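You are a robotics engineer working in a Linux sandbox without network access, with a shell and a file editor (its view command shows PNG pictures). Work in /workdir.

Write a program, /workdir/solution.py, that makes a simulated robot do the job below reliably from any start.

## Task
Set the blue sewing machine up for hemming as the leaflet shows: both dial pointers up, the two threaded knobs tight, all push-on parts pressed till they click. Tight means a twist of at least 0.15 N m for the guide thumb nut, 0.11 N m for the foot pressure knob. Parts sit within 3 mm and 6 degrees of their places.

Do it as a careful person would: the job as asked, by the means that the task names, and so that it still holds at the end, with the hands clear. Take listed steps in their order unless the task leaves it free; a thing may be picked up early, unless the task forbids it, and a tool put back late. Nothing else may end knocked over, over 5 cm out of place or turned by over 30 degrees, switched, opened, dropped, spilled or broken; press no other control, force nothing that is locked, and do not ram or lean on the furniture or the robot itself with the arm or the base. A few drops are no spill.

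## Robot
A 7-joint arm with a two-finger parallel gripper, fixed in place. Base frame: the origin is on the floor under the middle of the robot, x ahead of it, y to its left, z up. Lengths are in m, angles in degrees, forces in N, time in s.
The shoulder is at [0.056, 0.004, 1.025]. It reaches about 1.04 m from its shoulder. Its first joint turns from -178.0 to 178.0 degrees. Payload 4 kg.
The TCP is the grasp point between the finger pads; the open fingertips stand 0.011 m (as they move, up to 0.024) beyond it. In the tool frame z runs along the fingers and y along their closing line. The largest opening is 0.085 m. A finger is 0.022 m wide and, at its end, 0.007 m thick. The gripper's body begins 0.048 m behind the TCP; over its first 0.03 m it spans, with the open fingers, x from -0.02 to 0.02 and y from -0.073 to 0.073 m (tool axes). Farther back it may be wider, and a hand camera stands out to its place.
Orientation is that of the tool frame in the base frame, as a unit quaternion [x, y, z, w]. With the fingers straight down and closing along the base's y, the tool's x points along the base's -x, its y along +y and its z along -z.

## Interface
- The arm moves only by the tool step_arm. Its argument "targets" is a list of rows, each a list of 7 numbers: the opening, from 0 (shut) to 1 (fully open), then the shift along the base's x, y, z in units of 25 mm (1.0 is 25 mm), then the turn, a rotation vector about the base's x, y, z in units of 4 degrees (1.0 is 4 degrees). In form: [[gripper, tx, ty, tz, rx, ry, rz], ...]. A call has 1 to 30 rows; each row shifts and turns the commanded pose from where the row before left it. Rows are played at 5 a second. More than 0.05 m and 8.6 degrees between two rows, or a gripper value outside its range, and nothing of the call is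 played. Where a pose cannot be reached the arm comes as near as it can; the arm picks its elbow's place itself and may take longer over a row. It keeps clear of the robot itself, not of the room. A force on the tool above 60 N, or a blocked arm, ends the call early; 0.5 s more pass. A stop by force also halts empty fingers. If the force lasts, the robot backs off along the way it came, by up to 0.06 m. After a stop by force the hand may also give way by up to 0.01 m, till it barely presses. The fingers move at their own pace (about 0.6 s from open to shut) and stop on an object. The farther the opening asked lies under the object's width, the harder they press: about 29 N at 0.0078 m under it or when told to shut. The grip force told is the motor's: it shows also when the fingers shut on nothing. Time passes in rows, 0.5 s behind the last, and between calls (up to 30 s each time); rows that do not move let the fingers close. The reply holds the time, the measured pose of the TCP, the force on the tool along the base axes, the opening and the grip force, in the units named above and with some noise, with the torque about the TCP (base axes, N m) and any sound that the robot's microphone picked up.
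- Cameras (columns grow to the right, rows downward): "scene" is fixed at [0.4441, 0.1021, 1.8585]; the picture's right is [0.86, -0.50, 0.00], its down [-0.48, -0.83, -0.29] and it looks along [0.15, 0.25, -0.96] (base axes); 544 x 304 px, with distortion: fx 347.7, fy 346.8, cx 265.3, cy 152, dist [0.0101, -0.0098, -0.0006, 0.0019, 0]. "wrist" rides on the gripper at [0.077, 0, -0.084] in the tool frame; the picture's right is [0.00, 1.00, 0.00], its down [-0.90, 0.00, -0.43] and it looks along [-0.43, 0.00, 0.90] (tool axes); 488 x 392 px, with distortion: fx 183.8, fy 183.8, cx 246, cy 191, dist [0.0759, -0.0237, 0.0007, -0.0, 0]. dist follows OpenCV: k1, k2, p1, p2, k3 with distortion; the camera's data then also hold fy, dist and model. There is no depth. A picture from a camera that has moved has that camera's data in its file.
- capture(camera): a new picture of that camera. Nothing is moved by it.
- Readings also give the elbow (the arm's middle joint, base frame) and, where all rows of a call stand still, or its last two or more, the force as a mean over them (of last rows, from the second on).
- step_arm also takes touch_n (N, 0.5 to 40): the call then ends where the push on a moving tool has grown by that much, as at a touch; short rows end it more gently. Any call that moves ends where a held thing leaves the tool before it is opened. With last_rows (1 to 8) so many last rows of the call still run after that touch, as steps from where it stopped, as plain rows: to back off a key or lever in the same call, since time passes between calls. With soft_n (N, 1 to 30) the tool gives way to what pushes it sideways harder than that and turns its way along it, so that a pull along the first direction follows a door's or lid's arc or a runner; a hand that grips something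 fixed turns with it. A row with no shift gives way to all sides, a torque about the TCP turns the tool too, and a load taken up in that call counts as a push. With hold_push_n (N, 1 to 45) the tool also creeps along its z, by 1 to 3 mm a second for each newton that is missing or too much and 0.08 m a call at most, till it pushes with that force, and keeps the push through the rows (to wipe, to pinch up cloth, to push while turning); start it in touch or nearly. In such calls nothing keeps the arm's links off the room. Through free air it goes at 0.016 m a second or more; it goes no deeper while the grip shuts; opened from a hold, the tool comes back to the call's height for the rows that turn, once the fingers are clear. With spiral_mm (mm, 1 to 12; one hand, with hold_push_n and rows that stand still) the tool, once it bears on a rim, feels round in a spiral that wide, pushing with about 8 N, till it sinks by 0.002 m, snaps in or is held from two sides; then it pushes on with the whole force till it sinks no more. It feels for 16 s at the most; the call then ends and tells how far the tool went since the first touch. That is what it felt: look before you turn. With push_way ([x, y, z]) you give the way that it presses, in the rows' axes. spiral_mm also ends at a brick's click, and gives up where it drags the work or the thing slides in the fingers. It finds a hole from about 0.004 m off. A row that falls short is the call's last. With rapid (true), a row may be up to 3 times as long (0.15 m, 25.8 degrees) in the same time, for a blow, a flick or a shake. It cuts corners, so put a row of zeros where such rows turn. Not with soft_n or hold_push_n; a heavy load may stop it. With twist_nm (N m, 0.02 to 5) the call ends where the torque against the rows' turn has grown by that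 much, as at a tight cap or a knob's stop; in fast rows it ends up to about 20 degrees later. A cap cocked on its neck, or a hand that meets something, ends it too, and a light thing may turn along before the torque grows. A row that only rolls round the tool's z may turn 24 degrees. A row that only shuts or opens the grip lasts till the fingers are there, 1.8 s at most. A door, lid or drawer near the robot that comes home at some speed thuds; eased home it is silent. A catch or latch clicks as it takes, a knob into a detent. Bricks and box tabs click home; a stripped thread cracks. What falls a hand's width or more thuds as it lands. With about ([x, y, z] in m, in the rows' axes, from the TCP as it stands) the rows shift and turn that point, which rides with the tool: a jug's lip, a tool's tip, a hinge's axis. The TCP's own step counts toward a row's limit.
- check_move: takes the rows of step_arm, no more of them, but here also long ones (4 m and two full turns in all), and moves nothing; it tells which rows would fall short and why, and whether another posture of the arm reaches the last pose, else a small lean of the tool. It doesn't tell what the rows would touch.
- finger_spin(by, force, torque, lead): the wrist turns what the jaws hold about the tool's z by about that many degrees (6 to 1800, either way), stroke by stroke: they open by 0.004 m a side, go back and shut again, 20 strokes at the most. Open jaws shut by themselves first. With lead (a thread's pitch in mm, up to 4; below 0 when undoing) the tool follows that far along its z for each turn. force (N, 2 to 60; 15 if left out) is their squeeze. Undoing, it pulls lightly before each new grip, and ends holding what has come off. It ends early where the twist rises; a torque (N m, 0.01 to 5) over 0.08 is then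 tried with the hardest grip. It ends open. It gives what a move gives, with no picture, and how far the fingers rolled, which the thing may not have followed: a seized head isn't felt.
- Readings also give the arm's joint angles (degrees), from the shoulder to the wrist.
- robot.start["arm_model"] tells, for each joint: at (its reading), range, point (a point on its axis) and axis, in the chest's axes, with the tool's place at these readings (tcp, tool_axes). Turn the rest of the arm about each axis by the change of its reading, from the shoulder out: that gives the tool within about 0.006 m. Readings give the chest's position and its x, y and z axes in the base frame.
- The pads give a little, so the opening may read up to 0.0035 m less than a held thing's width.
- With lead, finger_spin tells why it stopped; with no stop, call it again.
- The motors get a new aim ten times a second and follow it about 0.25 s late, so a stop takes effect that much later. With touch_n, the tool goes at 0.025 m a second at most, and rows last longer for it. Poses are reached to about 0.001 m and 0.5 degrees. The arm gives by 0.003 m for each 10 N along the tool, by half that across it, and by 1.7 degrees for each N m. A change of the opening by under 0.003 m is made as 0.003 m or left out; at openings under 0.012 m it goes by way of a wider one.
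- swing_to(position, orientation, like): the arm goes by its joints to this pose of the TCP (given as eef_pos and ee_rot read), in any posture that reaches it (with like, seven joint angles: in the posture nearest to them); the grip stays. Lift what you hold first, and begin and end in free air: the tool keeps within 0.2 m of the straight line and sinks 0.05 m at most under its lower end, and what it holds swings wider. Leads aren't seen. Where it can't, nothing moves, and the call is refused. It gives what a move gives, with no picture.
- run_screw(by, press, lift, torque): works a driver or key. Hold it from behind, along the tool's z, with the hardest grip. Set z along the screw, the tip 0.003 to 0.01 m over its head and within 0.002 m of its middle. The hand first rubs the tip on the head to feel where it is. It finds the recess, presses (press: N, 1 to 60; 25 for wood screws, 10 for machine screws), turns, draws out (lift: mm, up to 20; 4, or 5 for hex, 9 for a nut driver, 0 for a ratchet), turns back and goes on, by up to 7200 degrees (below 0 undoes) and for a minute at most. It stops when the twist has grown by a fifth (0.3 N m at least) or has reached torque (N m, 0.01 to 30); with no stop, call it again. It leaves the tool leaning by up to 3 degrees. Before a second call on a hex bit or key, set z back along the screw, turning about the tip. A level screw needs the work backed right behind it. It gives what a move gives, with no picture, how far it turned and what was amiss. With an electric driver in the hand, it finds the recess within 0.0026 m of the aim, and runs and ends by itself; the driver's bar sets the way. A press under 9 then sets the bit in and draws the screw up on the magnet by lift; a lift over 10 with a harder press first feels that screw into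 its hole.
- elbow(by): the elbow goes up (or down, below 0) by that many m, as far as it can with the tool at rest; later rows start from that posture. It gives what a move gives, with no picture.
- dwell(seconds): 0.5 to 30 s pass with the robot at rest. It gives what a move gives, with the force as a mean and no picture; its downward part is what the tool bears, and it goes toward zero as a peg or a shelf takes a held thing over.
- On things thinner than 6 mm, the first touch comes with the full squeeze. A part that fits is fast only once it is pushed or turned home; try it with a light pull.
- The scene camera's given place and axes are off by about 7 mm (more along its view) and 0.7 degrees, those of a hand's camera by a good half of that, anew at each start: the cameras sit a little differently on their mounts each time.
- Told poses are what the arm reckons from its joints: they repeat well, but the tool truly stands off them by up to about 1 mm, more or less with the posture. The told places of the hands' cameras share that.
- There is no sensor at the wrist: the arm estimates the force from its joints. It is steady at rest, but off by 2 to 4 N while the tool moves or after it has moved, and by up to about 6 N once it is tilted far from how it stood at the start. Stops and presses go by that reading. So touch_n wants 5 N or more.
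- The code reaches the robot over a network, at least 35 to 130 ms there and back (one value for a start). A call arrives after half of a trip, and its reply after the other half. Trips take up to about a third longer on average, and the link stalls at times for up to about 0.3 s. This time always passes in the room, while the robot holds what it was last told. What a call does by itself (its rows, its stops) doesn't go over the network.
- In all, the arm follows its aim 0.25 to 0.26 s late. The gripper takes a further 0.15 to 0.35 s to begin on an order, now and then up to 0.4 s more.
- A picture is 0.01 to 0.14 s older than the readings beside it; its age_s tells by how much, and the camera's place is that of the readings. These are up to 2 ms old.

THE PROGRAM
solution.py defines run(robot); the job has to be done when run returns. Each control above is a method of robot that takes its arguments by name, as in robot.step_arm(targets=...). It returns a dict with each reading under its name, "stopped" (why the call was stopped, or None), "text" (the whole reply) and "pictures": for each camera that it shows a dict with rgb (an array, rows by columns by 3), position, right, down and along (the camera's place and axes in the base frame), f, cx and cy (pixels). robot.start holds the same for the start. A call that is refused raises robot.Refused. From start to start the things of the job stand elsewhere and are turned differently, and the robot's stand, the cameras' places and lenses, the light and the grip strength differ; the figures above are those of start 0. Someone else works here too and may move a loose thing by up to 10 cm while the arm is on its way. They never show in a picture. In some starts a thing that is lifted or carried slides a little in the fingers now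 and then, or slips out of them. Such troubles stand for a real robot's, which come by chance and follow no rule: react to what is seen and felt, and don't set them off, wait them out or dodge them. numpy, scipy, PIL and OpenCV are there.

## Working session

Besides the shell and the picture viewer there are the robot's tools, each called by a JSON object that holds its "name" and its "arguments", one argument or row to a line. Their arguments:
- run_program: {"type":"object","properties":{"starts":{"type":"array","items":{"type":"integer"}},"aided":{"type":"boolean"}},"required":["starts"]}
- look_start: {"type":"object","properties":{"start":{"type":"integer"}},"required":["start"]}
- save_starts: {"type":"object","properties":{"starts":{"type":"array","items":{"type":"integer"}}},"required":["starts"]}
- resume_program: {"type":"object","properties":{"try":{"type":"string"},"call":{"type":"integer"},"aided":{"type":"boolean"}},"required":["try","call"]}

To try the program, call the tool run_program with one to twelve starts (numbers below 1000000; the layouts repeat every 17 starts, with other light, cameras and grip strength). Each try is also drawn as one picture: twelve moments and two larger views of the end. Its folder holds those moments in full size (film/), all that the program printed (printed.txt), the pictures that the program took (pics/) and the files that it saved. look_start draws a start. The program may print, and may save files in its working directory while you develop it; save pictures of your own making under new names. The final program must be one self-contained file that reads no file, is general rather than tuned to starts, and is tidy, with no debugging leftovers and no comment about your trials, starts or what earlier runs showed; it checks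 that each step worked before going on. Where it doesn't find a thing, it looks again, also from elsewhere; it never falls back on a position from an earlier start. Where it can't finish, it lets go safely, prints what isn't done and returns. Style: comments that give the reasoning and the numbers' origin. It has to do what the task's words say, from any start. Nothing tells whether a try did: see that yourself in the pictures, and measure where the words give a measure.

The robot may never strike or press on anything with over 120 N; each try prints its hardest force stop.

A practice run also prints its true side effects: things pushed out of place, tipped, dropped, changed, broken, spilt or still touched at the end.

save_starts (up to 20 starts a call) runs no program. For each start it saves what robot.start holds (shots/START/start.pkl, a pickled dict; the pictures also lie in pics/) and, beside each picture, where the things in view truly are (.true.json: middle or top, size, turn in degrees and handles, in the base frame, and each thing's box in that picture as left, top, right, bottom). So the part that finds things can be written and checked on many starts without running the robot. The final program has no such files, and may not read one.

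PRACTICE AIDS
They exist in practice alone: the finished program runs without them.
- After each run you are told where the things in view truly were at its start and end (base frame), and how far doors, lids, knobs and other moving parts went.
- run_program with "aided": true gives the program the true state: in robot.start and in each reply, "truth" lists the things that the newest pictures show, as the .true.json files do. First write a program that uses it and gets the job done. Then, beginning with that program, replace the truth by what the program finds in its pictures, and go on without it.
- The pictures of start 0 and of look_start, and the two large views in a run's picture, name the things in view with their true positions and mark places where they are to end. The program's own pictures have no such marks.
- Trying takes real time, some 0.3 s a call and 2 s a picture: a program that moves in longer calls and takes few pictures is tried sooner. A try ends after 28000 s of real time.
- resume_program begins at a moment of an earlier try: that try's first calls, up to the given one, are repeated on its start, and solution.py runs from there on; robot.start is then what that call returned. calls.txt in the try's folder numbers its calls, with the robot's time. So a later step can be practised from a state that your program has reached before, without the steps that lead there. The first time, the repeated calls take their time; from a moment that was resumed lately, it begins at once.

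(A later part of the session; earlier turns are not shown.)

```bash
cd /workdir && cat src/f_sight* src/f_tfinder* src/g_plan*
```

```text
# ------------------------------------------------------- finding the machine

MACHINE_EDGES = np.vstack([
    rectangle((-0.103, 0.103), (-0.022, 0.022), TOP, DARKER, 0.007),  # the black patch
    ring(0.0167, WELL_RIM, *WELL, LESS_BLUE),
    rectangle((-0.1725, -0.0973), (-0.0489, 0.0011), BED + 0.0006, LESS_BLUE),  # needle plate
])
# The far edge and the tip of each open finger's pad, in the tool frame.
FINGER_EDGES = np.vstack([
    edge for y, tip in ((-OPEN / 2, fingertip(OPEN)), (OPEN / 2, fingertip(OPEN)))
    for edge in (line((-FINGER_HALF, y, -0.022), (-FINGER_HALF, y, tip), -X, DARKER),
                 line((-FINGER_HALF, y, tip), (0.008, y, tip), Z, DARKER, 0.003))])


def level_grid(frame, x, y, step):
    """Points of a level rectangle in a frame, row by row along y."""
    grid = np.meshgrid(np.arange(*x, step), np.arange(*y, step), [0.0])
    return apply(frame, np.stack(grid, -1)[:, :, 0])


def blueness(rgb):
    """About 0.4 more for the machine's paint than for grey, and less for the room and the green mat."""
    return np.log(rgb + 10) @ np.float32([-1, -2, 3])


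def bluest_place(view):
    """The middle of the bluest bright patch, of about the machine's size, that the arm can reach."""
    grid = level_grid(shift((TABLE + TOP / 2) * Z), (-0.3, 0.9), (-0.9, 0.9), 0.01)
    pixels = view.project(grid)
    rgb, reach = view.sample(pixels), np.linalg.norm(grid[..., :2], axis=2)
    counts = (view.sample(pixels, view.free) > 0.5) & (rgb.sum(2) > 250) & (reach > 0.35) & (reach < 0.85)
    blue = np.where(counts, np.maximum(blueness(rgb) - np.percentile(blueness(rgb[counts]), 90), 0), 0)
    return grid.reshape(-1, 3)[cv2.GaussianBlur(blue, (0, 0), 6).argmax()]


def spot_machine(view):
    """Seek the machine's top, a black patch in a blue frame, under the camera.
    Gives a score (0.7 or more for the machine, under 0.4 for anything else) and its pose."""
    step = 0.004
    grid = level_grid(flat_pose(*view.eye[:2], TABLE + TOP), *[(-0.5, 0.5)] * 2, step)
    pixels = view.project(grid)
    rgb, free = view.sample(pixels), view.sample(pixels, view.free) > 0.5
    layers = np.dstack([np.log(rgb + 10).mean(2), blueness(rgb)])
    layers[~free] = np.median(layers[free], 0)
    best = (-1.0, None)
    for yaw in heading(view.eye) - np.arange(0, 181, 3.0):  # it faces its user
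        x, y, _ = np.moveaxis(apply(turn(Z, -yaw), level_grid(np.eye(4), *[(-0.172, 0.174)] * 2, step)), 2, 0)
        patch = (abs(x) < 0.1) & (abs(y) < 0.019)
        sides = [(abs(x) < 0.1) & (abs(y - across) < 0.004) for across in (-0.028, 0.028)]
        sides.append((x > -0.165) & (x < -0.107) & (abs(y) < 0.03))
        light, blue = np.min([cv2.filter2D(layers, -1, np.float32(side / side.sum() - patch / patch.sum()))
                              for side in sides], 0).transpose(2, 0, 1)
        score = np.maximum(light, 0) * np.clip(blue / 0.2, 0, 1)
        at = np.unravel_index(score.argmax(), score.shape)
        if score[at] > best[0]:
            best = (score[at], flat_pose(*grid[at][:2], TABLE, yaw))
    return best


def calibrate(views, machine, mount, reaches):
    """Fit the machine's pose and the camera's seat to all views at once. The machine's
    edges fix the camera's turn; the open fingers fix its place against the hand.
    Gives both, and the share of the machine's outline that fits."""
    solids = [solid.placed(machine) for solid in MACHINE + FITTINGS]
    shown = [(view, MACHINE_EDGES[view.sees(moved(machine, MACHINE_EDGES)[:, 0], solids)]) for view in views]
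    shown = [(view, edges) for view, edges in shown if len(edges) > 25]

    def poses(values):
        return machine @ nudge(np.r_[values[:3], 0, 0, values[3]]), mount @ nudge(values[4:])

    def scene(values):
        pose, seat = poses(values)
        for view in views:
            view.seat(seat)
        return ([(view, moved(pose, edges)) for view, edges in shown]
                + [(view, moved(view.tool, FINGER_EDGES)) for view in views])

    # The arm's reckoning of heights is off by up to 2 mm, which only many views can show.
    spread = [0.01, 0.01, 0.002 if len(views) > 1 else 1e-5, 0.03] + [0.004] * 3 + [0.006] * 3
    values, shares = fit_edges(scene, np.array(spread), reaches)
    scene(values)
    return *poses(values), shares[:len(shown)].mean() if shown else 0.0


# --------------------------------------------------------- finding the parts

CONVINCING = 0.3
SHADES = np.array([[1, -1, 0], [-0.75, 1.75, -1], [1 / 3, 1 / 3, 1 / 3]])


def shades(rgb):
    """Redness, yellowness and lightness, which a change of light only shifts."""
    return np.log(rgb + 6) @ SHADES.T


def table_shades(views, machine):
    """The bare table round the machine is what the parts' colours are measured against."""
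    spots = level_grid(machine, (-0.2, 0.25), (-0.27, 0.15), 0.02).reshape(-1, 3)
    solids = [solid.placed(machine) for solid in MACHINE]
    return np.median(np.vstack([shades(view.sample(view.project(spots)))[view.sees(spots, solids)]
                                for view in views]), 0)


@dataclass
class Sighting:
    part: Part
    pose: np.ndarray
    score: float  # up to 1; see CONVINCING

    @property
    def middle(self):
        return apply(self.pose, self.part.middle)


class Finder:
    """Seeks parts in a level rectangle, in one view or in many at once."""

    STEP = 0.0015

    def __init__(self, views, frame, x, y, solids, table):
        self.views, self.frame, self.solids, self.table = views, frame, solids, table
        self.corner = np.array([x[0], y[0]])
        # Projecting every fourth point is enough; the others are interpolated.
        self.grid = level_grid(frame @ shift([1.5 * self.STEP, 1.5 * self.STEP, 0]), x, y, 4 * self.STEP)
        self.masks = [view.free * view.uncovered(solids, 1) for view in views]
        self.fields = {}

    def field(self, height):
        """The edges of all views, laid over each other on a level at this height. Only what
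        truly is at that height adds up. Angles are doubled, so light and dark count alike."""
        if height not in self.fields:
            total, weights = 0, 0
            grid = self.grid + height * Z
            for view, mask in zip(self.views, self.masks):
                away = np.linalg.norm(view.eye - grid, axis=2)
                steep = np.clip(((view.eye[2] - grid[..., 2]) / away - 0.5) / 0.4, 0, 1)
                layers = np.dstack([view.project(grid), steep / away ** 2, away / view.focal[0] / self.STEP])
                layers = cv2.resize(layers.astype(np.float32), None, fx=4, fy=4)
                pixels, weight, coarseness = layers[..., :2], layers[..., 2], layers[..., 3]
                level = np.log(view.sample(pixels, cv2.GaussianBlur(view.rgb, (0, 0), 0.6)) + 12)
                dx, dy = (cv2.Sobel(level, -1, *order, scale=1 / 8) for order in ((1, 0), (0, 1)))
                doubled = np.dstack([(dx * dx - dy * dy).sum(2), 2 * (dx * dy).sum(2)])
                faint = (0.05 / np.maximum(coarseness, 1)) ** 2
                weight = weight * (view.sample(pixels, mask) > 0.99)
                doubled *= (view.sample(pixels, view.news) / (np.linalg.norm(doubled, axis=2) + faint))[..., None]
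                total += doubled * weight[..., None]
                weights += weight
            self.fields[height] = total / np.maximum(weights, 0.5)[..., None]
        return self.fields[height]

    def candidates(self, part, foot, count):
        """The poses at which the edges best follow the outline of the part's top."""
        look = part.look
        edges = look.edges[np.abs(look.edges[:, 0, 2] - look.top) < look.depth]
        under = np.trunc((look.top - edges[:, 0, 2]) / 0.007) * 0.009
        levels = np.round((foot + look.top - under) / 0.003) * 0.003
        half = int(part.radius / self.STEP) + 2
        best, best_yaw = np.full(self.field(levels[0]).shape[:2], -1.0), 0.0
        for yaw in np.arange(0, look.turns or 1, np.degrees(0.003 / part.radius)):
            fit = 0
            for level in set(levels):
                turned = moved(turn(Z, yaw), edges[levels == level])
                columns, rows = (np.round(turned[:, 0, :2] / self.STEP).astype(int) + half).T
                twice = 2 * np.radians(heading(turned[:, 1]) + 90)
                kernel = np.zeros((2 * half + 1, 2 * half + 1, 2), np.float32)
                np.add.at(kernel, (rows, columns), np.c_[np.cos(twice), np.sin(twice)] / len(edges))
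                fit += sum(cv2.filter2D(self.field(level)[..., k], -1, kernel[..., k],
                                        borderType=cv2.BORDER_CONSTANT) for k in (0, 1))
            best_yaw, best = np.where(fit > best, yaw, best_yaw), np.maximum(best, fit)
        rows, columns = np.nonzero((best == cv2.dilate(best, np.ones((9, 9)))) & (best > 0.15))
        return [self.frame @ flat_pose(*self.corner + self.STEP * np.array([columns[k], rows[k]]),
                                       foot, best_yaw[rows[k], columns[k]])
                for k in np.argsort(-best[rows, columns])[:count]]

    def search(self, part, foot, count=10):
        sightings = [judge(part, pose, self.views, self.solids, self.table)
                     for pose in self.candidates(part, foot, count)]
        return sorted(sightings, key=lambda sighting: -sighting.score)


def strangeness(part, pose, views, solids, table):
    """How unlike the part's colours those at this pose are, in squared spreads."""
    look, costs, holes = part.look, [], []
    points = apply(pose, np.vstack([look.top * Z, look.face]))
    # The face may be in shadow or in a glare, where the picture's channels run into their limit.
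    usual, spread = np.array(look.colour)
    gains = np.arange(-1.5, 2.01, 0.1)
    full = table + usual + gains[:, None] * Z
    expected = shades(np.clip(np.exp(full @ inverse(SHADES).T) - 6, 0, 253))
    left = np.linalg.norm(expected[:, :2], axis=1) / np.linalg.norm(full[:, :2], axis=1)
    tolerance = np.maximum(np.minimum(left, 1)[:, None] * spread * [1, 1, 0], [0.05, 0.03, 0.1])
    for view in views:
        seen, rgb = view.sees(points, solids), view.sample(view.project(points))
        if seen.mean() > 0.25:
            face = shades(np.median(rgb[1:][seen[1:]], 0))
            misses = (face - expected) / tolerance
            costs.append(min(30, ((misses ** 2).sum(1) + (gains / spread[2]) ** 2).min()))
            holes += [shades(rgb[0])[2] - face[2]] * int(seen[0])
    hole = np.nan_to_num(max(np.median(holes), -0.7) - look.hole) if holes else 0.0
    return np.mean(costs or 30) + (hole / 0.22) ** 2


def judge(part, pose, views, solids, table, leaning=False):
    """Lay a part's outline on the views, and score outline and colours together.
    A part that may be `leaning` on something is free to rise and tilt as well."""
    views = [view for view in views if angle_between(view.eye - pose[:3, 3], pose[:3, 2]) < 58]
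    views = sorted(views, key=lambda view: np.linalg.norm(view.eye - pose[:3, 3]))
    solids = [solid for solid in solids if solid.distance(pose[:3, 3]) < 0.25]
    views = [view for view in views if view.sees(apply(pose, part.look.face[::3]), solids).mean() > 0.25]
    if strangeness(part, pose, views, solids, table) > 25:
        return Sighting(part, pose, 0.0)
    moves = freedom(0.004, 0.004, 0.006 * leaning, 0.15 * leaning, 0.15 * leaning, 0.1 * part.keyed)
    for reaches in ((7, 5), (4, 2.5), (2.5, 1.5)) if leaning else ((2.5, 1.5),):
        pose, share = align(views[:4], part.outline, pose, moves, solids + part.at(pose), reaches)
    return Sighting(part, pose, share * np.exp(-strangeness(part, pose, views, solids, table) / 16))


def assign(sightings):
    """Give each part the sighting that suits all of them best: no two parts in one place."""
    parts = list(dict.fromkeys(sighting.part for sighting in sightings))
    spots, chosen = [], {}
    for sighting in sorted(sightings, key=lambda sighting: -sighting.score):
        near = [np.linalg.norm(sighting.pose[:2, 3] - spot) < 0.012 for spot in spots] + [True]
        if near.index(True) == len(spots):
            spots.append(sighting.pose[:2, 3])
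        chosen.setdefault((parts.index(sighting.part), near.index(True)), sighting)
    worth = np.zeros((len(parts), len(spots)))
    for pair, sighting in chosen.items():
        worth[pair] = np.log(max(sighting.score / CONVINCING, 1))
    return {chosen[pair].part: chosen[pair].pose
            for pair in zip(*linear_sum_assignment(worth, maximize=True)) if worth[pair] > 0}


# ------------------------------------------------------------ choosing grips

HOVER = 0.055  # from this far over a part the wrist camera sees it beyond the fingertips
STANDOFF = 0.025  # a held part waits this far before its pin or socket
PICK_PLAY, RELEASE_PLAY = 0.01, 0.005  # how much wider than the part the fingers open


@dataclass(eq=False)
class Style:
    """How the hand stands on a part: its pose for each side from which it may come."""
    width: float
    sides: tuple
    grasps: np.ndarray
    cost: float = 0.0


@dataclass
class Approach:
    """The hand coming in on a straight line."""
    cost: float
    tool: np.ndarray  # its pose at the end
    way: np.ndarray  # from there back to the beginning
    gap: float  # between the fingers
    posture: np.ndarray  # the joints at the beginning


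@dataclass
class Carry:
    """One way to take a part, with the approaches by which it can then be delivered."""
    width: float
    grasp: np.ndarray  # the tool in the frame of the part, once that is between the pads
    pick: Approach
    places: list  # the cheapest first

    @property
    def cost(self):
        return self.pick.cost + self.places[0].cost


def styles(holds, leans):
    return [Style(hold.width, hold.sides, hold.grasps(lean, aside), (lean / 56) ** 2 + 2 * bool(aside))
            for hold in holds for lean in leans
            for aside in (0.0, hold.play, -hold.play)[:3 if hold.play and abs(lean) <= 30 else 1]]


def spun(grasp, width):
    """The style of a grip that is already given, turned all round about z."""
    return Style(width, ALL_ROUND, turn(Z, np.array(ALL_ROUND, float)) @ grasp)


def approaches(motion, solids, frame, distance, play, choice, roll=0.0):
    """For each style and each side, the approach down the z of a part's frame, if there is one.
    Those that leave the hand little room cost more. With `roll`, one finger goes lower."""
    near = [solid for solid in solids[1:] if solid.distance(frame[:3, 3]) < 0.2 + distance]
    found = {}
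    for style in choice:
        gap = style.width + play
        tips, body = cloud(fingers(gap), 0.006), cloud(hand_body(gap))
        pads = shift((fingertip(gap) - 0.005) * Z)
        grasps = style.grasps @ pads @ turn(X, roll) @ inverse(pads)
        ways = np.stack([frame @ shift(share * distance * Z) @ grasps for share in (1, 0.5, 0)], 1)
        q, costs = motion.rate(solids, ways)
        for k in np.flatnonzero(np.isfinite(costs)):
            room = distance_to(near + solids[:1], apply(ways[k], body)).min() - 0.003
            if room >= 0:
                room = min(room, distance_to(near + solids[:bool(roll)], apply(ways[k], tips)).min() + 0.0005)
            if room >= 0:
                cost = costs[k] + style.cost + 3 * max(0, 1 - room / 0.012) ** 2 + bool(roll)
                found.setdefault(style, {})[k] = Approach(cost, ways[k, -1], distance * frame[:3, 2], gap, q[k])
    return found


def by_cost(things):
    return sorted(things, key=lambda thing: thing.cost)


def listed(options):
    """The approaches of all styles, the cheapest first."""
    return by_cost(approach for sides in options.values() for approach in sides.values())


def cheapest(options, count):
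    """Keep only the styles with the cheapest approaches."""
    return dict(sorted(options.items(), key=lambda pair: min(a.cost for a in pair[1].values()))[:count])


def carries(part, picks, places):
    """Join the approaches at both ends, the cheapest first. A part may be taken from one side
    and delivered from another if it looks the same after that turn."""
    found = []
    for style in (style for style in picks if style in places):
        joined = [Carry(style.width, inverse(part.inner) @ style.grasps[a], pick,
                        by_cost(place for b, place in places[style].items()
                                if (style.sides[b] - style.sides[a]) % (part.look.turns or 1) == 0))
                  for a, pick in picks[style].items()]
        found += by_cost(carry for carry in joined if carry.places)[:3]
    return by_cost(found)
```

```bash
cd /workdir && cat src/h_lookout*
```

```text
# -------------------------------------------------------------- looking round

# The joints but the first, for a look at all that is 0.4 to 0.8 m from the shoulder.
OVERLOOK = (5, 0, 75, 0, 80, 0)
# Places of the camera, in the machine's frame, from which the table is seen twice over.
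SURVEY = ((-0.16, -0.2), (-0.38, -0.2), (-0.58, -0.1), (-0.4, 0.0), (-0.3, 0.13), (-0.1, 0.12),
          (0.08, 0.12), (0.27, 0.12), (0.24, -0.04), (0.26, -0.22), (0.05, -0.21))
REGION = (-0.54, 0.38), (-0.34, 0.27)  # where parts are sought, in the machine's frame
# A part that has fallen may roll farther over the table, or stay on the machine's bed or top.
DECKS = (box((-0.75, 0.42), (-0.31, 0.35), (-0.01, 0)), box((-0.189, 0.113), (-0.123, 0.044), (0, BED)),
         box((-0.166, -0.119), (-0.1063, -0.0507), (0, WELL_RIM)), box((-0.169, RIGHT), (FRONT, 0.037), (BED, TOP)))
# Looks at the machine with the hand turned tell the camera's errors from the machine's pose.
CROSS_LOOKS = (((0.05, -0.1), 180), ((-0.12, -0.12), -60), ((-0.15, -0.06), 0))


def slab(height):
    """The table, and whatever may stand on it up to this height."""
    return box((-1.5, 1.5), (-1.5, 1.5), (0, TABLE + height))


class Lookout(Motion):
    """Knows where the machine and the parts are, and keeps that up to date."""

    def __init__(self, robot):
        super().__init__(robot)
        self.machine = None
        self.mount = np.eye(4)  # how the wrist camera truly sits
        self.table = None  # the shades of the bare table
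        self.places = {}  # the pose of each part that is neither lost nor in the hand
        self.last_seen = {}  # the pose in which each lost part went missing
        self.fitted = []  # the parts that are on the machine
        self.first_views = []  # those of the survey
        self.first_places = {}  # where the survey saw the parts
        self.doubts = []  # sightings that have led to nothing

    def solids(self, but=None):
        """All that is in the way; the table comes first."""
        return ([slab(0.0)] + [solid.placed(self.machine) for solid in MACHINE + FITTINGS + FURNITURE]
                + [solid for part, pose in self.places.items() if part is not but for solid in part.at(pose)])

    def snap(self):
        self.call("dwell", seconds=0.5)  # lets the arm settle and gives a fresh reading
        picture = self.robot.capture(camera="wrist")["pictures"]["wrist"]
        return View(picture, self.reading, self.mount)

    def look_from(self, spot, lowest=0.27, azimuth=90):
        """Look down from over a spot in the machine's frame, as low and as steeply as the
        arm can. Gives a list with the view, or an empty one if there is no way."""
        # No part is taller than 0.1 m, and the look has to stay possible once all are fitted.
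        solids = self.solids() + [slab(0.1)] * (not self.places)
        seats = [solid for part in PARTS for solid in part.at(self.machine @ part.seat)]
        choices = np.array([(height, azimuth + twist, lean) for height in lowest + 0.04 * np.arange(6)
                            for twist in range(-60, 61, 20) for lean in range(-45, 16, 10)])
        height, twist, lean = choices.T
        tools = self.machine @ pointing_down(twist, lean)
        eyes = apply(self.machine, np.c_[np.tile(spot, (len(tools), 1)), height])
        tools[:, :3, 3] = eyes - tools[:, :3, :3] @ CAMERA[:3, 3]
        q, cost = self.rate(solids, tools[:, None])
        cost += 15 * height + ((lean + 12) / 20) ** 2 + ((twist - azimuth) / 45) ** 2
        points = cloud(fingers(OPEN) + hand_body(OPEN), 0.016)
        cost[distance_to(solids + seats, apply(tools, points)).min(1) < 0.03] = np.inf
        for best in np.argsort(cost)[:3]:
            if np.isfinite(cost[best]) and self.travel(solids, tools[best], q[best]):
                self.grip(OPEN)
                return [self.snap()]
        return []

    def look_again(self, part, earlier):
        """Repeat one of the survey's views, and mark what is new in it. Gives a list as above."""
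        if not self.travel(self.solids(), earlier.tool, earlier.posture):
            return []
        self.grip(OPEN)
        view = self.snap()
        if part in self.first_places:
            view.compare(earlier, part.at(self.first_places[part]))
        return [view]

    def find_machine(self):
        """Look down from high up: first where the scene camera sees the most blue, then to either side."""
        scene = View(self.robot.capture(camera="scene")["pictures"]["scene"])
        bearing = heading(bluest_place(scene) - self.arm.shoulder)
        self.grip(OPEN)
        for aside in (0, -35, 35, -70, 70, -105, 105, -140, 140):
            posture = np.array([bearing + aside, *OVERLOOK])
            if abs(posture[0]) < 115 and self.travel([slab(0.28)], self.arm.forward(posture[None])[0][0], posture):
                view = self.snap()
                score, pose = spot_machine(view)
                pose, mount, share = calibrate([view], pose, np.eye(4), (6, 4, 2))
                if score > 0.45 and share > 0.4:
                    self.machine, self.mount = pose, mount
                    return
        raise Trouble("the sewing machine was not found")

    def survey(self):
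        """Look the whole table over, and calibrate the camera with all these views."""
        self.find_machine()
        views = self.look_from((-0.03, -0.04), lowest=0.39)
        for spot in SURVEY:
            views += self.look_from(spot)
        for spot, azimuth in CROSS_LOOKS:
            views += self.look_from(spot, azimuth=azimuth)
        self.machine, self.mount, _ = calibrate(views, self.machine, self.mount, (6, 3, 1.5, 1.5))
        for view in views:
            view.mask_hand()
        self.table = table_shades(views, self.machine)
        finder = Finder(views, self.machine, *REGION, [solid.placed(self.machine) for solid in MACHINE], self.table)
        self.places = assign([sighting for part in PARTS for foot in {part.rests, 0.0}
                              for sighting in finder.search(part, foot)])
        if POST in self.places and SPOOL_PIN in self.places:
            post, pin = (self.places[part][:3, 3] for part in PEGGED)
            self.places[RACK] = flat_pose(*(post + pin)[:2] / 2, self.machine[2, 3], heading(pin - post))
        self.first_views, self.first_places = views, dict(self.places)

    def lose(self, part, pose):
        self.places.pop(part, None)
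        self.last_seen[part] = pose
        if part in self.fitted:
            self.fitted.remove(part)

    def doubt(self, part):
        """The part may not be where or how it was seen: seek it anew, and trust that sighting less."""
        self.doubts.append(Sighting(*stance_of(part, self.places[part]), 0.0))
        self.lose(part, self.places[part])

    def trust(self, part, sighting):
        """A sighting's score, less for each time that the like of it has led to nothing, and less
        the farther the part would have had to tip since it was lost."""
        stance, pose = sighting.part, sighting.pose
        failures = sum(
            doubt.part is stance and np.linalg.norm((doubt.pose - pose)[:3, 3] * [1, 1, 3]) < 0.012
            and (not stance.keyed or angle_between(doubt.pose[:3, 0], pose[:3, 0]) < 30) for doubt in self.doubts)
        tip = angle_between((pose @ stance.inner)[:3, 2], self.last_seen.get(part, self.machine)[:3, 2])
        return sighting.score * 0.6 ** failures * (1 - 0.2 * tip / 180)

    def take_as_fitted(self, part):
        self.places[part] = self.machine @ part.seat
        self.fitted.append(part)

    def screens(self, part, ground):
        """What may hide a part that lies at the height of `ground` from the camera."""
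        solids = [solid.placed(self.machine) for solid in MACHINE] + [
            solid for other, pose in self.places.items() if other is not part for solid in other.at(pose)]
        return [solid for solid in solids if cloud([solid], 1.0)[:, 2].max() > ground + 0.003]

    def sightings(self, part, views, where, within):
        """The best sighting of a part for each place near `where`, the likeliest first. It may lie
        in any way on the table, the machine, the rack or the top cover, or have landed on its seat."""
        decks = [solid.placed(self.machine) for solid in DECKS] + [
            solid for other in (RACK, COVER) if other in self.places for solid in other.at(self.places[other])]
        found = []
        for share in (0, 0.5, 1):
            seat = self.machine @ part.seat @ shift(share * min(part.entry, 0.012) * Z)
            if np.linalg.norm((seat[:3, 3] - where)[:2]) < within + 0.01:
                found.append(judge(part, seat, views, self.screens(part, seat[2, 3] + part.height), self.table))
        for deck in decks:
            frame, edge = deck.frame @ shift(deck.half[2] * Z), deck.half[:2, None]
            limits = np.clip(apply(inverse(frame), where)[:2, None] + [-within, within], -edge, edge)
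            if np.ptp(limits, axis=1).min() == 0:
                continue
            limits += np.array([-1, 1]) * (max(part.radius, part.height) + 0.01)
            screens = self.screens(part, frame[2, 3])
            finder = Finder(views, frame, *limits, screens, self.table)
            # The post and the spool pin stand only in the rack's holes.
            foot = self.machine[2, 3] + part.rests - frame[2, 3] if part in PEGGED else 0.0
            for stance in STANCES[part] if foot > -0.02 else STANCES[part][1:]:
                found += [sighting for sighting in finder.search(stance, foot * (stance is part), 24)
                          if deck.distance(sighting.pose[:3, 3]) < 0.004 + abs(foot)
                          and np.abs((sighting.middle - where)[:2]).max() < within + 0.005
                          and distance_to(screens, sighting.middle[None])[0] > 0]
        best = []
        for sighting in sorted(found, key=lambda sighting: -self.trust(part, sighting)):
            if all(np.linalg.norm((sighting.middle - other.middle)[:2]) > 0.02 for other in best):
                best.append(sighting)
        return best

    def polish(self, part, sighting, views):
        """Try whether a sighting fits better end for end, or leaning on something."""
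        stance, pose, screens = sighting.part, sighting.pose, self.screens(part, sighting.middle[2] + 0.012)
        if stance is not part and stance.keyed:
            turned = shift(sighting.middle) @ turn(Z, 180.0) @ shift(-sighting.middle) @ pose
            sighting = max(sighting, judge(stance, turned, views, screens, self.table),
                           key=lambda sighting: self.trust(part, sighting))
        leaning = judge(stance, sighting.pose, views, screens, self.table, leaning=True)
        return leaning if leaning.score > sighting.score + 0.1 else sighting

    def look_closer(self, part, rough):
        """A sighting as it stands after looks from four sides, as near as the hand can get."""
        x, y, z = apply(inverse(self.machine), rough.middle)
        views = [view for offset in ((-0.05, -0.04), (-0.05, 0.04), (0.05, 0.04), (0.05, -0.04))
                 for view in self.look_from(np.add((x, y), offset), 0.17 + z)]
        for fine in self.sightings(part, views, rough.middle, 0.012)[:1] if views else ():
            fine = self.polish(part, fine, views)
            if fine.score > rough.score / 2:
                return replace(fine, score=(2 * fine.score + rough.score) / 3)
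        return replace(rough, score=rough.score * 0.6)

    def search(self, part):
        """Seek a lost part among what has changed since the survey: first round where it went missing,
        then everywhere. What does not show plainly is looked at from close by."""
        where, views, tried = self.last_seen.get(part, self.machine)[:3, 3], [], []
        looks = sorted(self.first_views, key=lambda view: np.linalg.norm((view.eye - where)[:2]))
        for some, within in ((looks[:4], 0.16), (looks[4:], 2.0)):
            views += [view for look in some for view in self.look_again(part, look)]
            for rough in self.sightings(part, views, where, within)[:3] if views else ():
                trust = self.trust(part, rough)
                if trust > 2 * CONVINCING:
                    return self.accept(part, self.polish(part, rough, views))
                if trust > CONVINCING / 2 and all(np.linalg.norm(rough.middle - other.middle) > 0.015 for other in tried):
                    tried.append(self.look_closer(part, rough))
                    if self.trust(part, tried[-1]) > 1.2 * CONVINCING:
                        return self.accept(part, tried[-1])
        tried = [sighting for sighting in tried if self.trust(part, sighting) > CONVINCING / 2]
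        if not tried:
            raise Trouble("it was not found")
        return self.accept(part, max(tried, key=lambda sighting: self.trust(part, sighting)))

    def accept(self, part, sighting):
        self.places[part] = sighting.pose @ sighting.part.inner
        x, y, z = apply(inverse(self.machine @ part.seat), self.places[part][:3, 3])
        if np.hypot(x, y) < 0.005 and z < part.entry + 0.004:
            self.take_as_fitted(part)

    def spot_again(self, part, view):
        """The pose of a loose part as this view shows it, or None if it is not where it was.
        Where the view cannot tell, the known pose stands."""
        stance, frame = stance_of(part, self.places[part])
        screens = self.screens(part, frame[2, 3] + 0.012)
        if (angle_between(view.eye - frame[:3, 3], Z) > 55
                or view.sees(apply(frame, stance.look.face), screens).mean() < 0.4):
            return self.places[part]
        best = judge(stance, frame, [view], screens, self.table)
        if best.score < 2 * CONVINCING:
            span = (-stance.radius - 0.02, stance.radius + 0.02)
            others = [sighting for sighting in Finder([view], frame, span, span, screens, self.table).search(stance, 0.0)
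                      if np.linalg.norm(sighting.pose[:3, 3] - frame[:3, 3]) < 0.012
                      and sighting.score > best.score + 0.1]
            best = others[0] if others else best
        if best.score < 0.6 * CONVINCING:
            return None if stance is part and angle_between(frame[:3, 2], Z) < 3 else self.places[part]
        return (best.pose if stance.keyed else shift((best.pose - frame)[:3, 3]) @ frame) @ stance.inner
```

```bash
cd /workdir && cat src/i_handler*
```

```text
# ---------------------------------------------------------- handling the parts

# Fingertip corners in two of the top cover's holes can draw it over the table.
IN_HOLES = Hold(0.061, 0.009, (-90, 90), -0.01, 0, on_corner=True)
STEEP_LEANS = tuple(range(-60, 46, 15))  # two of them can add up to a quarter turn
# Places round the machine, in its frame, by which a part can be carried low over the table.
LOW_ROAD = ((-0.29, 0.0), (-0.27, -0.17), (-0.12, -0.19), (0.04, -0.19), (0.21, -0.17), (0.24, 0.0))


class Handler(Lookout):
    """Picks parts up, and moves them to where they can be gripped as their seats need it."""

    def __init__(self, robot):
        super().__init__(robot)
        self.held = None  # the part in the fingers
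        self.carry = None  # how it is held, and where it can go
        self.origin = None  # its pose before it was taken
        self.way_out = np.zeros(3)  # the shift that takes the hand out of a narrow place
        self.setbacks = 0  # in the present step
        self.chance = np.random.default_rng(0)

    def call(self, control, **arguments):
        """Any reply may show that the held part is gone."""
        stopped = super().call(control, **arguments)
        if self.held and ("left the tool" in self.reading["text"] or not self.holding()):
            part, foot = self.held, (self.tool @ inverse(self.carry.grasp))[:3, 3]
            self.held, self.load = None, []
            x, y, z = apply(inverse(self.machine @ part.seat), foot)
            if np.hypot(x, y) < 0.006 and z < part.entry + (0.003 if part.feel else -0.003):
                self.take_as_fitted(part)  # it was on its pin; in doubt, a touch will tell
            else:
                self.lose(part, foot)
            self.grip(self.carry.width + RELEASE_PLAY)
            raise Trouble("it slipped out of the fingers")
        return stopped

    def holding(self):
        """The pads give a little, so the gap may read up to 3.5 mm under the part's width."""
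        return -min(0.004, 0.7 * self.carry.width) < self.gap - self.carry.width < 0.003

    def toll(self, q):
        """A small part is carried low, level and well inside the table's edge."""
        if not self.held:
            return super().toll(q)
        poses = inverse(self.machine) @ self.arm.forward(q)[0] @ inverse(self.carry.grasp)
        return (poses[:, 2, 3] / 0.1 + np.minimum(angle_between(poses[:, :3, 2], Z) / 20, 2)
                + np.clip(-0.22 - poses[:, 1, 3], 0, 0.1) / 0.005)

    def junctions(self, ends):
        postures = super().junctions(ends)
        if self.held:
            spots = apply(self.machine, np.c_[LOW_ROAD, np.full(len(LOW_ROAD), 0.12)])
            for q, tool in zip(ends, self.arm.forward(ends)[0]):
                swing = heading(spots - self.arm.shoulder) - heading(tool[:3, 3] - self.arm.shoulder)
                tools = turn(Z, swing) @ tool
                tools[:, :3, 3] = spots
                found = self.arm.refine(q + np.outer(swing, np.eye(7)[0]), tools, 12)
                postures += list(found[(found[:, 3] > 16) & (np.abs(found[:, 0]) < 125)])
        return postures

    def varied(self, options):
        """The cheapest options first; after setbacks, dearer ones get their turn as well."""
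        return sorted(options, key=lambda option: option.cost + self.setbacks * self.chance.random())

    def go_before(self, options):
        """Travel to the beginning of the first of these approaches that the arm can get to."""
        for approach in options[:5]:
            if not self.held:
                self.grip(min(approach.gap, self.opening))
            if self.travel(self.solids(), shift(approach.way) @ approach.tool, approach.posture):
                if not self.held:
                    self.grip(approach.gap)
                return approach
        raise Trouble("there is no free way for the arm")

    def come_in(self, target, way, touch=8, early=0.012, beyond=0.0):
        """Go to a tool pose against `way`, the last of it by touch. Gives how much is left."""
        axis, self.way_out = unit(way), way
        self.reach(shift(early * axis) @ target, touch_n=16)
        self.straight(shift(-beyond * axis) @ target, 0.004, touch_n=touch)
        return (self.tool[:3, 3] - target[:3, 3]) @ axis

    def back_out(self):
        way, self.way_out = self.way_out, np.zeros(3)
        if way.any():
            self.straight(shift(way) @ self.tool)

    def bear(self, axis, force, rows=5, **options):
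        """Press against an axis with this force."""
        return self.rest(rows, hold_push_n=force, push_way=(-axis).tolist(), **options)

    def confirm(self, part):
        """Look at a part from over it. If it still lies as planned, gives the small change
        from its planned to its exact pose."""
        planned, pose = self.places[part], self.spot_again(part, self.snap())
        if pose is None:
            self.doubt(part)
            raise Trouble("it was not where it had been seen")
        self.places[part] = pose
        if np.abs(apply(pose, part.points) - apply(planned, part.points)).max() > 0.005:
            raise Trouble("it has shifted")
        return pose @ inverse(planned)

    def pick(self, part, options):
        """Take a part by the best of these carries that the arm can get to."""
        options = self.varied(options)
        approach = self.go_before([carry.pick for carry in options])
        carry = next(carry for carry in options if carry.pick is approach)
        tool = self.confirm(part) @ approach.tool
        if self.come_in(tool, approach.way) > 0.003:
            self.doubt(part)
            raise Trouble("the fingers met something above it")
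        self.grip(0.0)
        # The pads centre the part between them; along them it stays where the hand came to rest.
        off = shift((inverse(tool) @ self.tool)[:3, 3] * [1, 0, 1])
        self.carry = replace(carry, grasp=carry.grasp @ off,
                             places=[replace(place, tool=place.tool @ off) for place in carry.places])
        if not self.holding():
            self.doubt(part)
            raise Trouble("the fingers did not get hold of it")
        self.held, self.origin = part, self.places.pop(part)
        self.load = part.at(inverse(self.carry.grasp))
        self.back_out()

    def let_go(self, pose):
        """Open the fingers on the held part, which stays at this pose, and draw back."""
        self.places[self.held] = pose
        self.held, self.load = None, []
        self.grip(self.carry.width + RELEASE_PLAY)
        self.back_out()

    def put_down(self, places):
        part, approach = self.held, self.go_before(places)
        pose = approach.tool @ inverse(self.carry.grasp)
        left = self.come_in(approach.tool, approach.way, 6, 0.025, 0.001)
        if left > 0.005 and part in PEGGED:
            self.bear(Z, 8, 10, spiral_mm=4)  # its peg has missed the hole in the rack
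        self.let_go(pose)
        frame = stance_of(part, pose)[1]
        # If it has slid in the fingers, or was not let go at rest, it has to be looked for.
        if (left > 0.005 or angle_between(frame[:3, 2], Z) > 1
                or frame[2, 3] > self.machine[2, 3] + part.rests + 0.003):
            self.lose(part, frame[:3, 3])

    def put_back(self):
        """Put the held part where it came from or, after setbacks, on a free spot."""
        back = replace(self.carry.pick, cost=0.0, tool=self.origin @ self.carry.grasp)
        self.put_down(self.varied([back] + self.landings(self.held, self.carry.grasp, self.carry.width)[:4]))

    def move(self, part, options):
        self.pick(part, options)
        self.put_down(self.carry.places)

    def free_spots(self, part):
        """Places on the table for a part, the most open and the best within reach first."""
        spots = level_grid(self.machine, (-0.42, 0.27), (-0.235, 0.1), 0.025).reshape(-1, 3)
        room = (distance_to(self.solids(but=part)[1:], spots + 0.005 * Z)
                - max(stance.radius for stance in STANCES[part]))
        stretch = np.linalg.norm((spots - self.arm.shoulder)[:, :2], axis=1)
        order = np.argsort(((stretch - 0.52) / 0.15) ** 2 - np.minimum(room, 0.07) / 0.02)
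        chosen = []
        for spot in spots[order][room[order] > 0.02]:
            if all(np.linalg.norm(spot - other) > 0.06 for other in chosen):
                chosen.append(spot)
        return chosen[:10]

    def seatings(self, part, choice):
        """The approaches by which a part can be brought to its seat."""
        end = self.machine @ part.seat @ shift(part.drop * Z)
        return approaches(self, self.solids(but=part), end, part.entry + STANDOFF - part.drop,
                          RELEASE_PLAY, choice)

    def landings(self, part, grasp, width, sideways=False):
        """The approaches that let a part down on a free spot, so nearly upright that it falls
        on its foot. From upside down that takes two turns, with a rest `sideways` between them."""
        body, choice = part.points, []
        tipping = np.degrees(np.arctan2(body[body[:, 2] < 1e-4, 0].max(), body[:, 2].mean()))
        for lean in STEEP_LEANS:
            tool = pointing_down(0.0, lean)
            pose = tool @ inverse(grasp)
            tilt, points = angle_between(pose[:3, 2], Z), apply(pose, body)
            if tilt < 0.85 * tipping or (sideways and abs(tilt - part.falls[0]) < 4):
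                lowest = min(points[:, 2].min(), apply(tool, cloud(fingers(width)))[:, 2].min() - 0.002)
                tool = shift(-np.r_[points[:, :2].mean(0), lowest]) @ tool
                choice.append(replace(spun(tool, width), cost=(lean / 56) ** 2 + tilt / 20))
        for spot in self.free_spots(part) if choice else ():
            places = listed(approaches(self, self.solids(but=part), shift(spot), 0.04, RELEASE_PLAY, choice))
            if places:
                return places
        return []

    def onward(self, part, pose, seatings):
        """The carries that take a part on from this pose: to its seat or, if it has fallen over,
        back onto its foot. The pegged parts do not stand, and are fitted as they lie."""
        solids, (stance, frame) = self.solids(but=part), stance_of(part, pose)
        if stance is part:
            return carries(part, approaches(self, solids, pose, HOVER, PICK_PLAY, seatings), seatings)
        picks = approaches(self, solids, frame, HOVER, PICK_PLAY, styles(stance.holds, STEEP_LEANS))
        found = []
        for style, sides in picks.items():
            for side in sorted(sides, key=lambda side: sides[side].cost)[:2]:
                grasp = inverse(stance.inner) @ style.grasps[side]
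                if part in PEGGED:
                    places = listed(self.seatings(part, [spun(grasp, style.width)]))
                else:
                    places = self.landings(part, grasp, style.width, stance is not STANCES[part][1])
                found += [Carry(style.width, grasp, sides[side], places)] * bool(places)
        return by_cost(found)

    def any_picks(self, part):
        """Ways to take a part just to move it: the usual ones first, then a much finer choice."""
        solids, (stance, frame) = self.solids(but=part), stance_of(part, self.places[part])
        picks = approaches(self, solids, frame, HOVER, PICK_PLAY, styles(stance.holds, LEANS))
        fine = [replace(hold, sides=tuple(range(-180, 180, 6)), play=0.007)
                for hold in stance.holds[-1:] if hold.sides == ALL_ROUND]
        for roll in (0.0, 12.0, -12.0):
            if not picks:
                picks = approaches(self, solids, frame, 0.03, PICK_PLAY - 0.002,
                                   styles(fine, range(-66, 43, 6)), roll)
        return cheapest(picks, 6)

    def moves_aside(self, part, seatings=None):
        """The carries to a free spot; with `seatings`, to one from which the part can be taken on."""
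        stance, picks, best = stance_of(part, self.places[part])[0], self.any_picks(part), (np.inf, [])
        for tried, spot in enumerate(self.free_spots(part) if picks else ()):
            for yaw in range(0, stance.look.turns or 1, 30):
                frame = flat_pose(*spot, yaw)
                found = carries(stance, picks, approaches(self, self.solids(but=part), frame, 0.04,
                                                          RELEASE_PLAY, picks))
                then = [0.0]
                if found and seatings:
                    then = [carry.cost for carry in self.onward(part, frame @ stance.inner, seatings)]
                if found and then and found[0].places[0].cost + then[0] < best[0]:
                    best = found[0].places[0].cost + then[0], found
            if best[0] < 6 + tried:
                break
        return best[1]

    def cover_drags(self, seatings):
        """Ways to draw the top cover to where it can be gripped, the shortest first."""
        solids, pose = self.solids(but=COVER), self.places[COVER]
        choice = [Style(IN_HOLES.width, IN_HOLES.sides, IN_HOLES.grasps(lean, 0.002 * np.sign(lean)))
                  for lean in (-24, 24, -18, -35, 35)]
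        starts = approaches(self, solids, pose, 0.04, 0.0, choice)
        for length in (0.015, 0.025, 0.035, 0.05, 0.07):
            for angle in (90, -90, 60, -60, 120, -120):
                way = length * (pose @ turn(Z, float(angle)))[:3, 0]
                swept = np.array([apply(shift(share * way) @ pose, COVER.points) for share in (0.5, 1)])
                if distance_to(solids[1:], swept).min() > 0.006:
                    ends = approaches(self, solids, shift(way) @ pose, 0.04, 0.0, starts)
                    # The fingers have to lean the way they pull, or they would ride up out of the holes.
                    found = [carry for carry in carries(COVER, starts, ends) if carry.pick.tool[:3, 2] @ way < 0]
                    end = shift(way - 0.003 * unit(way)) @ pose
                    if found and any(carry.cost < 5 for carry in self.onward(COVER, end, seatings)):
                        yield found[0].pick, way

    def drag_cover(self, approach, way):
        self.go_before([approach])
        tool = self.confirm(COVER) @ approach.tool
        if self.come_in(tool, approach.way, 5) > 0.002:
            raise Trouble("the fingers missed its holes")
        self.straight(shift(way) @ self.tool, 0.005, touch_n=15)
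        self.places[COVER] = shift((self.tool - tool)[:3, 3] * [1, 1, 0]) @ self.places[COVER]
        self.back_out()

    def make_way(self, part, seatings):
        """Get a part into a place where it can be taken: move it, or else its neighbour."""
        if stance_of(part, self.places[part])[0] not in PEGGED:
            found = self.moves_aside(part, cheapest(seatings, 4))
            if found:
                return self.move(part, found)
        for drag in self.cover_drags(seatings) if part is COVER else ():
            return self.drag_cover(*drag)
        points = apply(self.places[part], part.points)
        gaps = {other: distance_to(other.at(pose), points).min() for other, pose in self.places.items()
                if other not in (part, RACK, *PEGGED, *self.fitted)}
        for other in sorted((other for other in gaps if gaps[other] < 0.08), key=gaps.get):
            found = self.moves_aside(other)
            if found:
                return self.move(other, found)
        self.doubt(part)
        raise Trouble("the hand cannot get at it")

    def fetch(self, part):
        """Take a part so that it can be fitted. False if it first had to be moved or turned."""
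        seatings = self.seatings(part, styles(part.holds[:1], part.leans))
        if not seatings:
            raise Trouble("the hand cannot get to its seat")
        found = self.onward(part, self.places[part], seatings)
        if not found:
            self.make_way(part, seatings)
        elif part in PEGGED or stance_of(part, self.places[part])[0] is part:
            self.pick(part, found)
        else:
            self.move(part, found)
        return self.held is part
```

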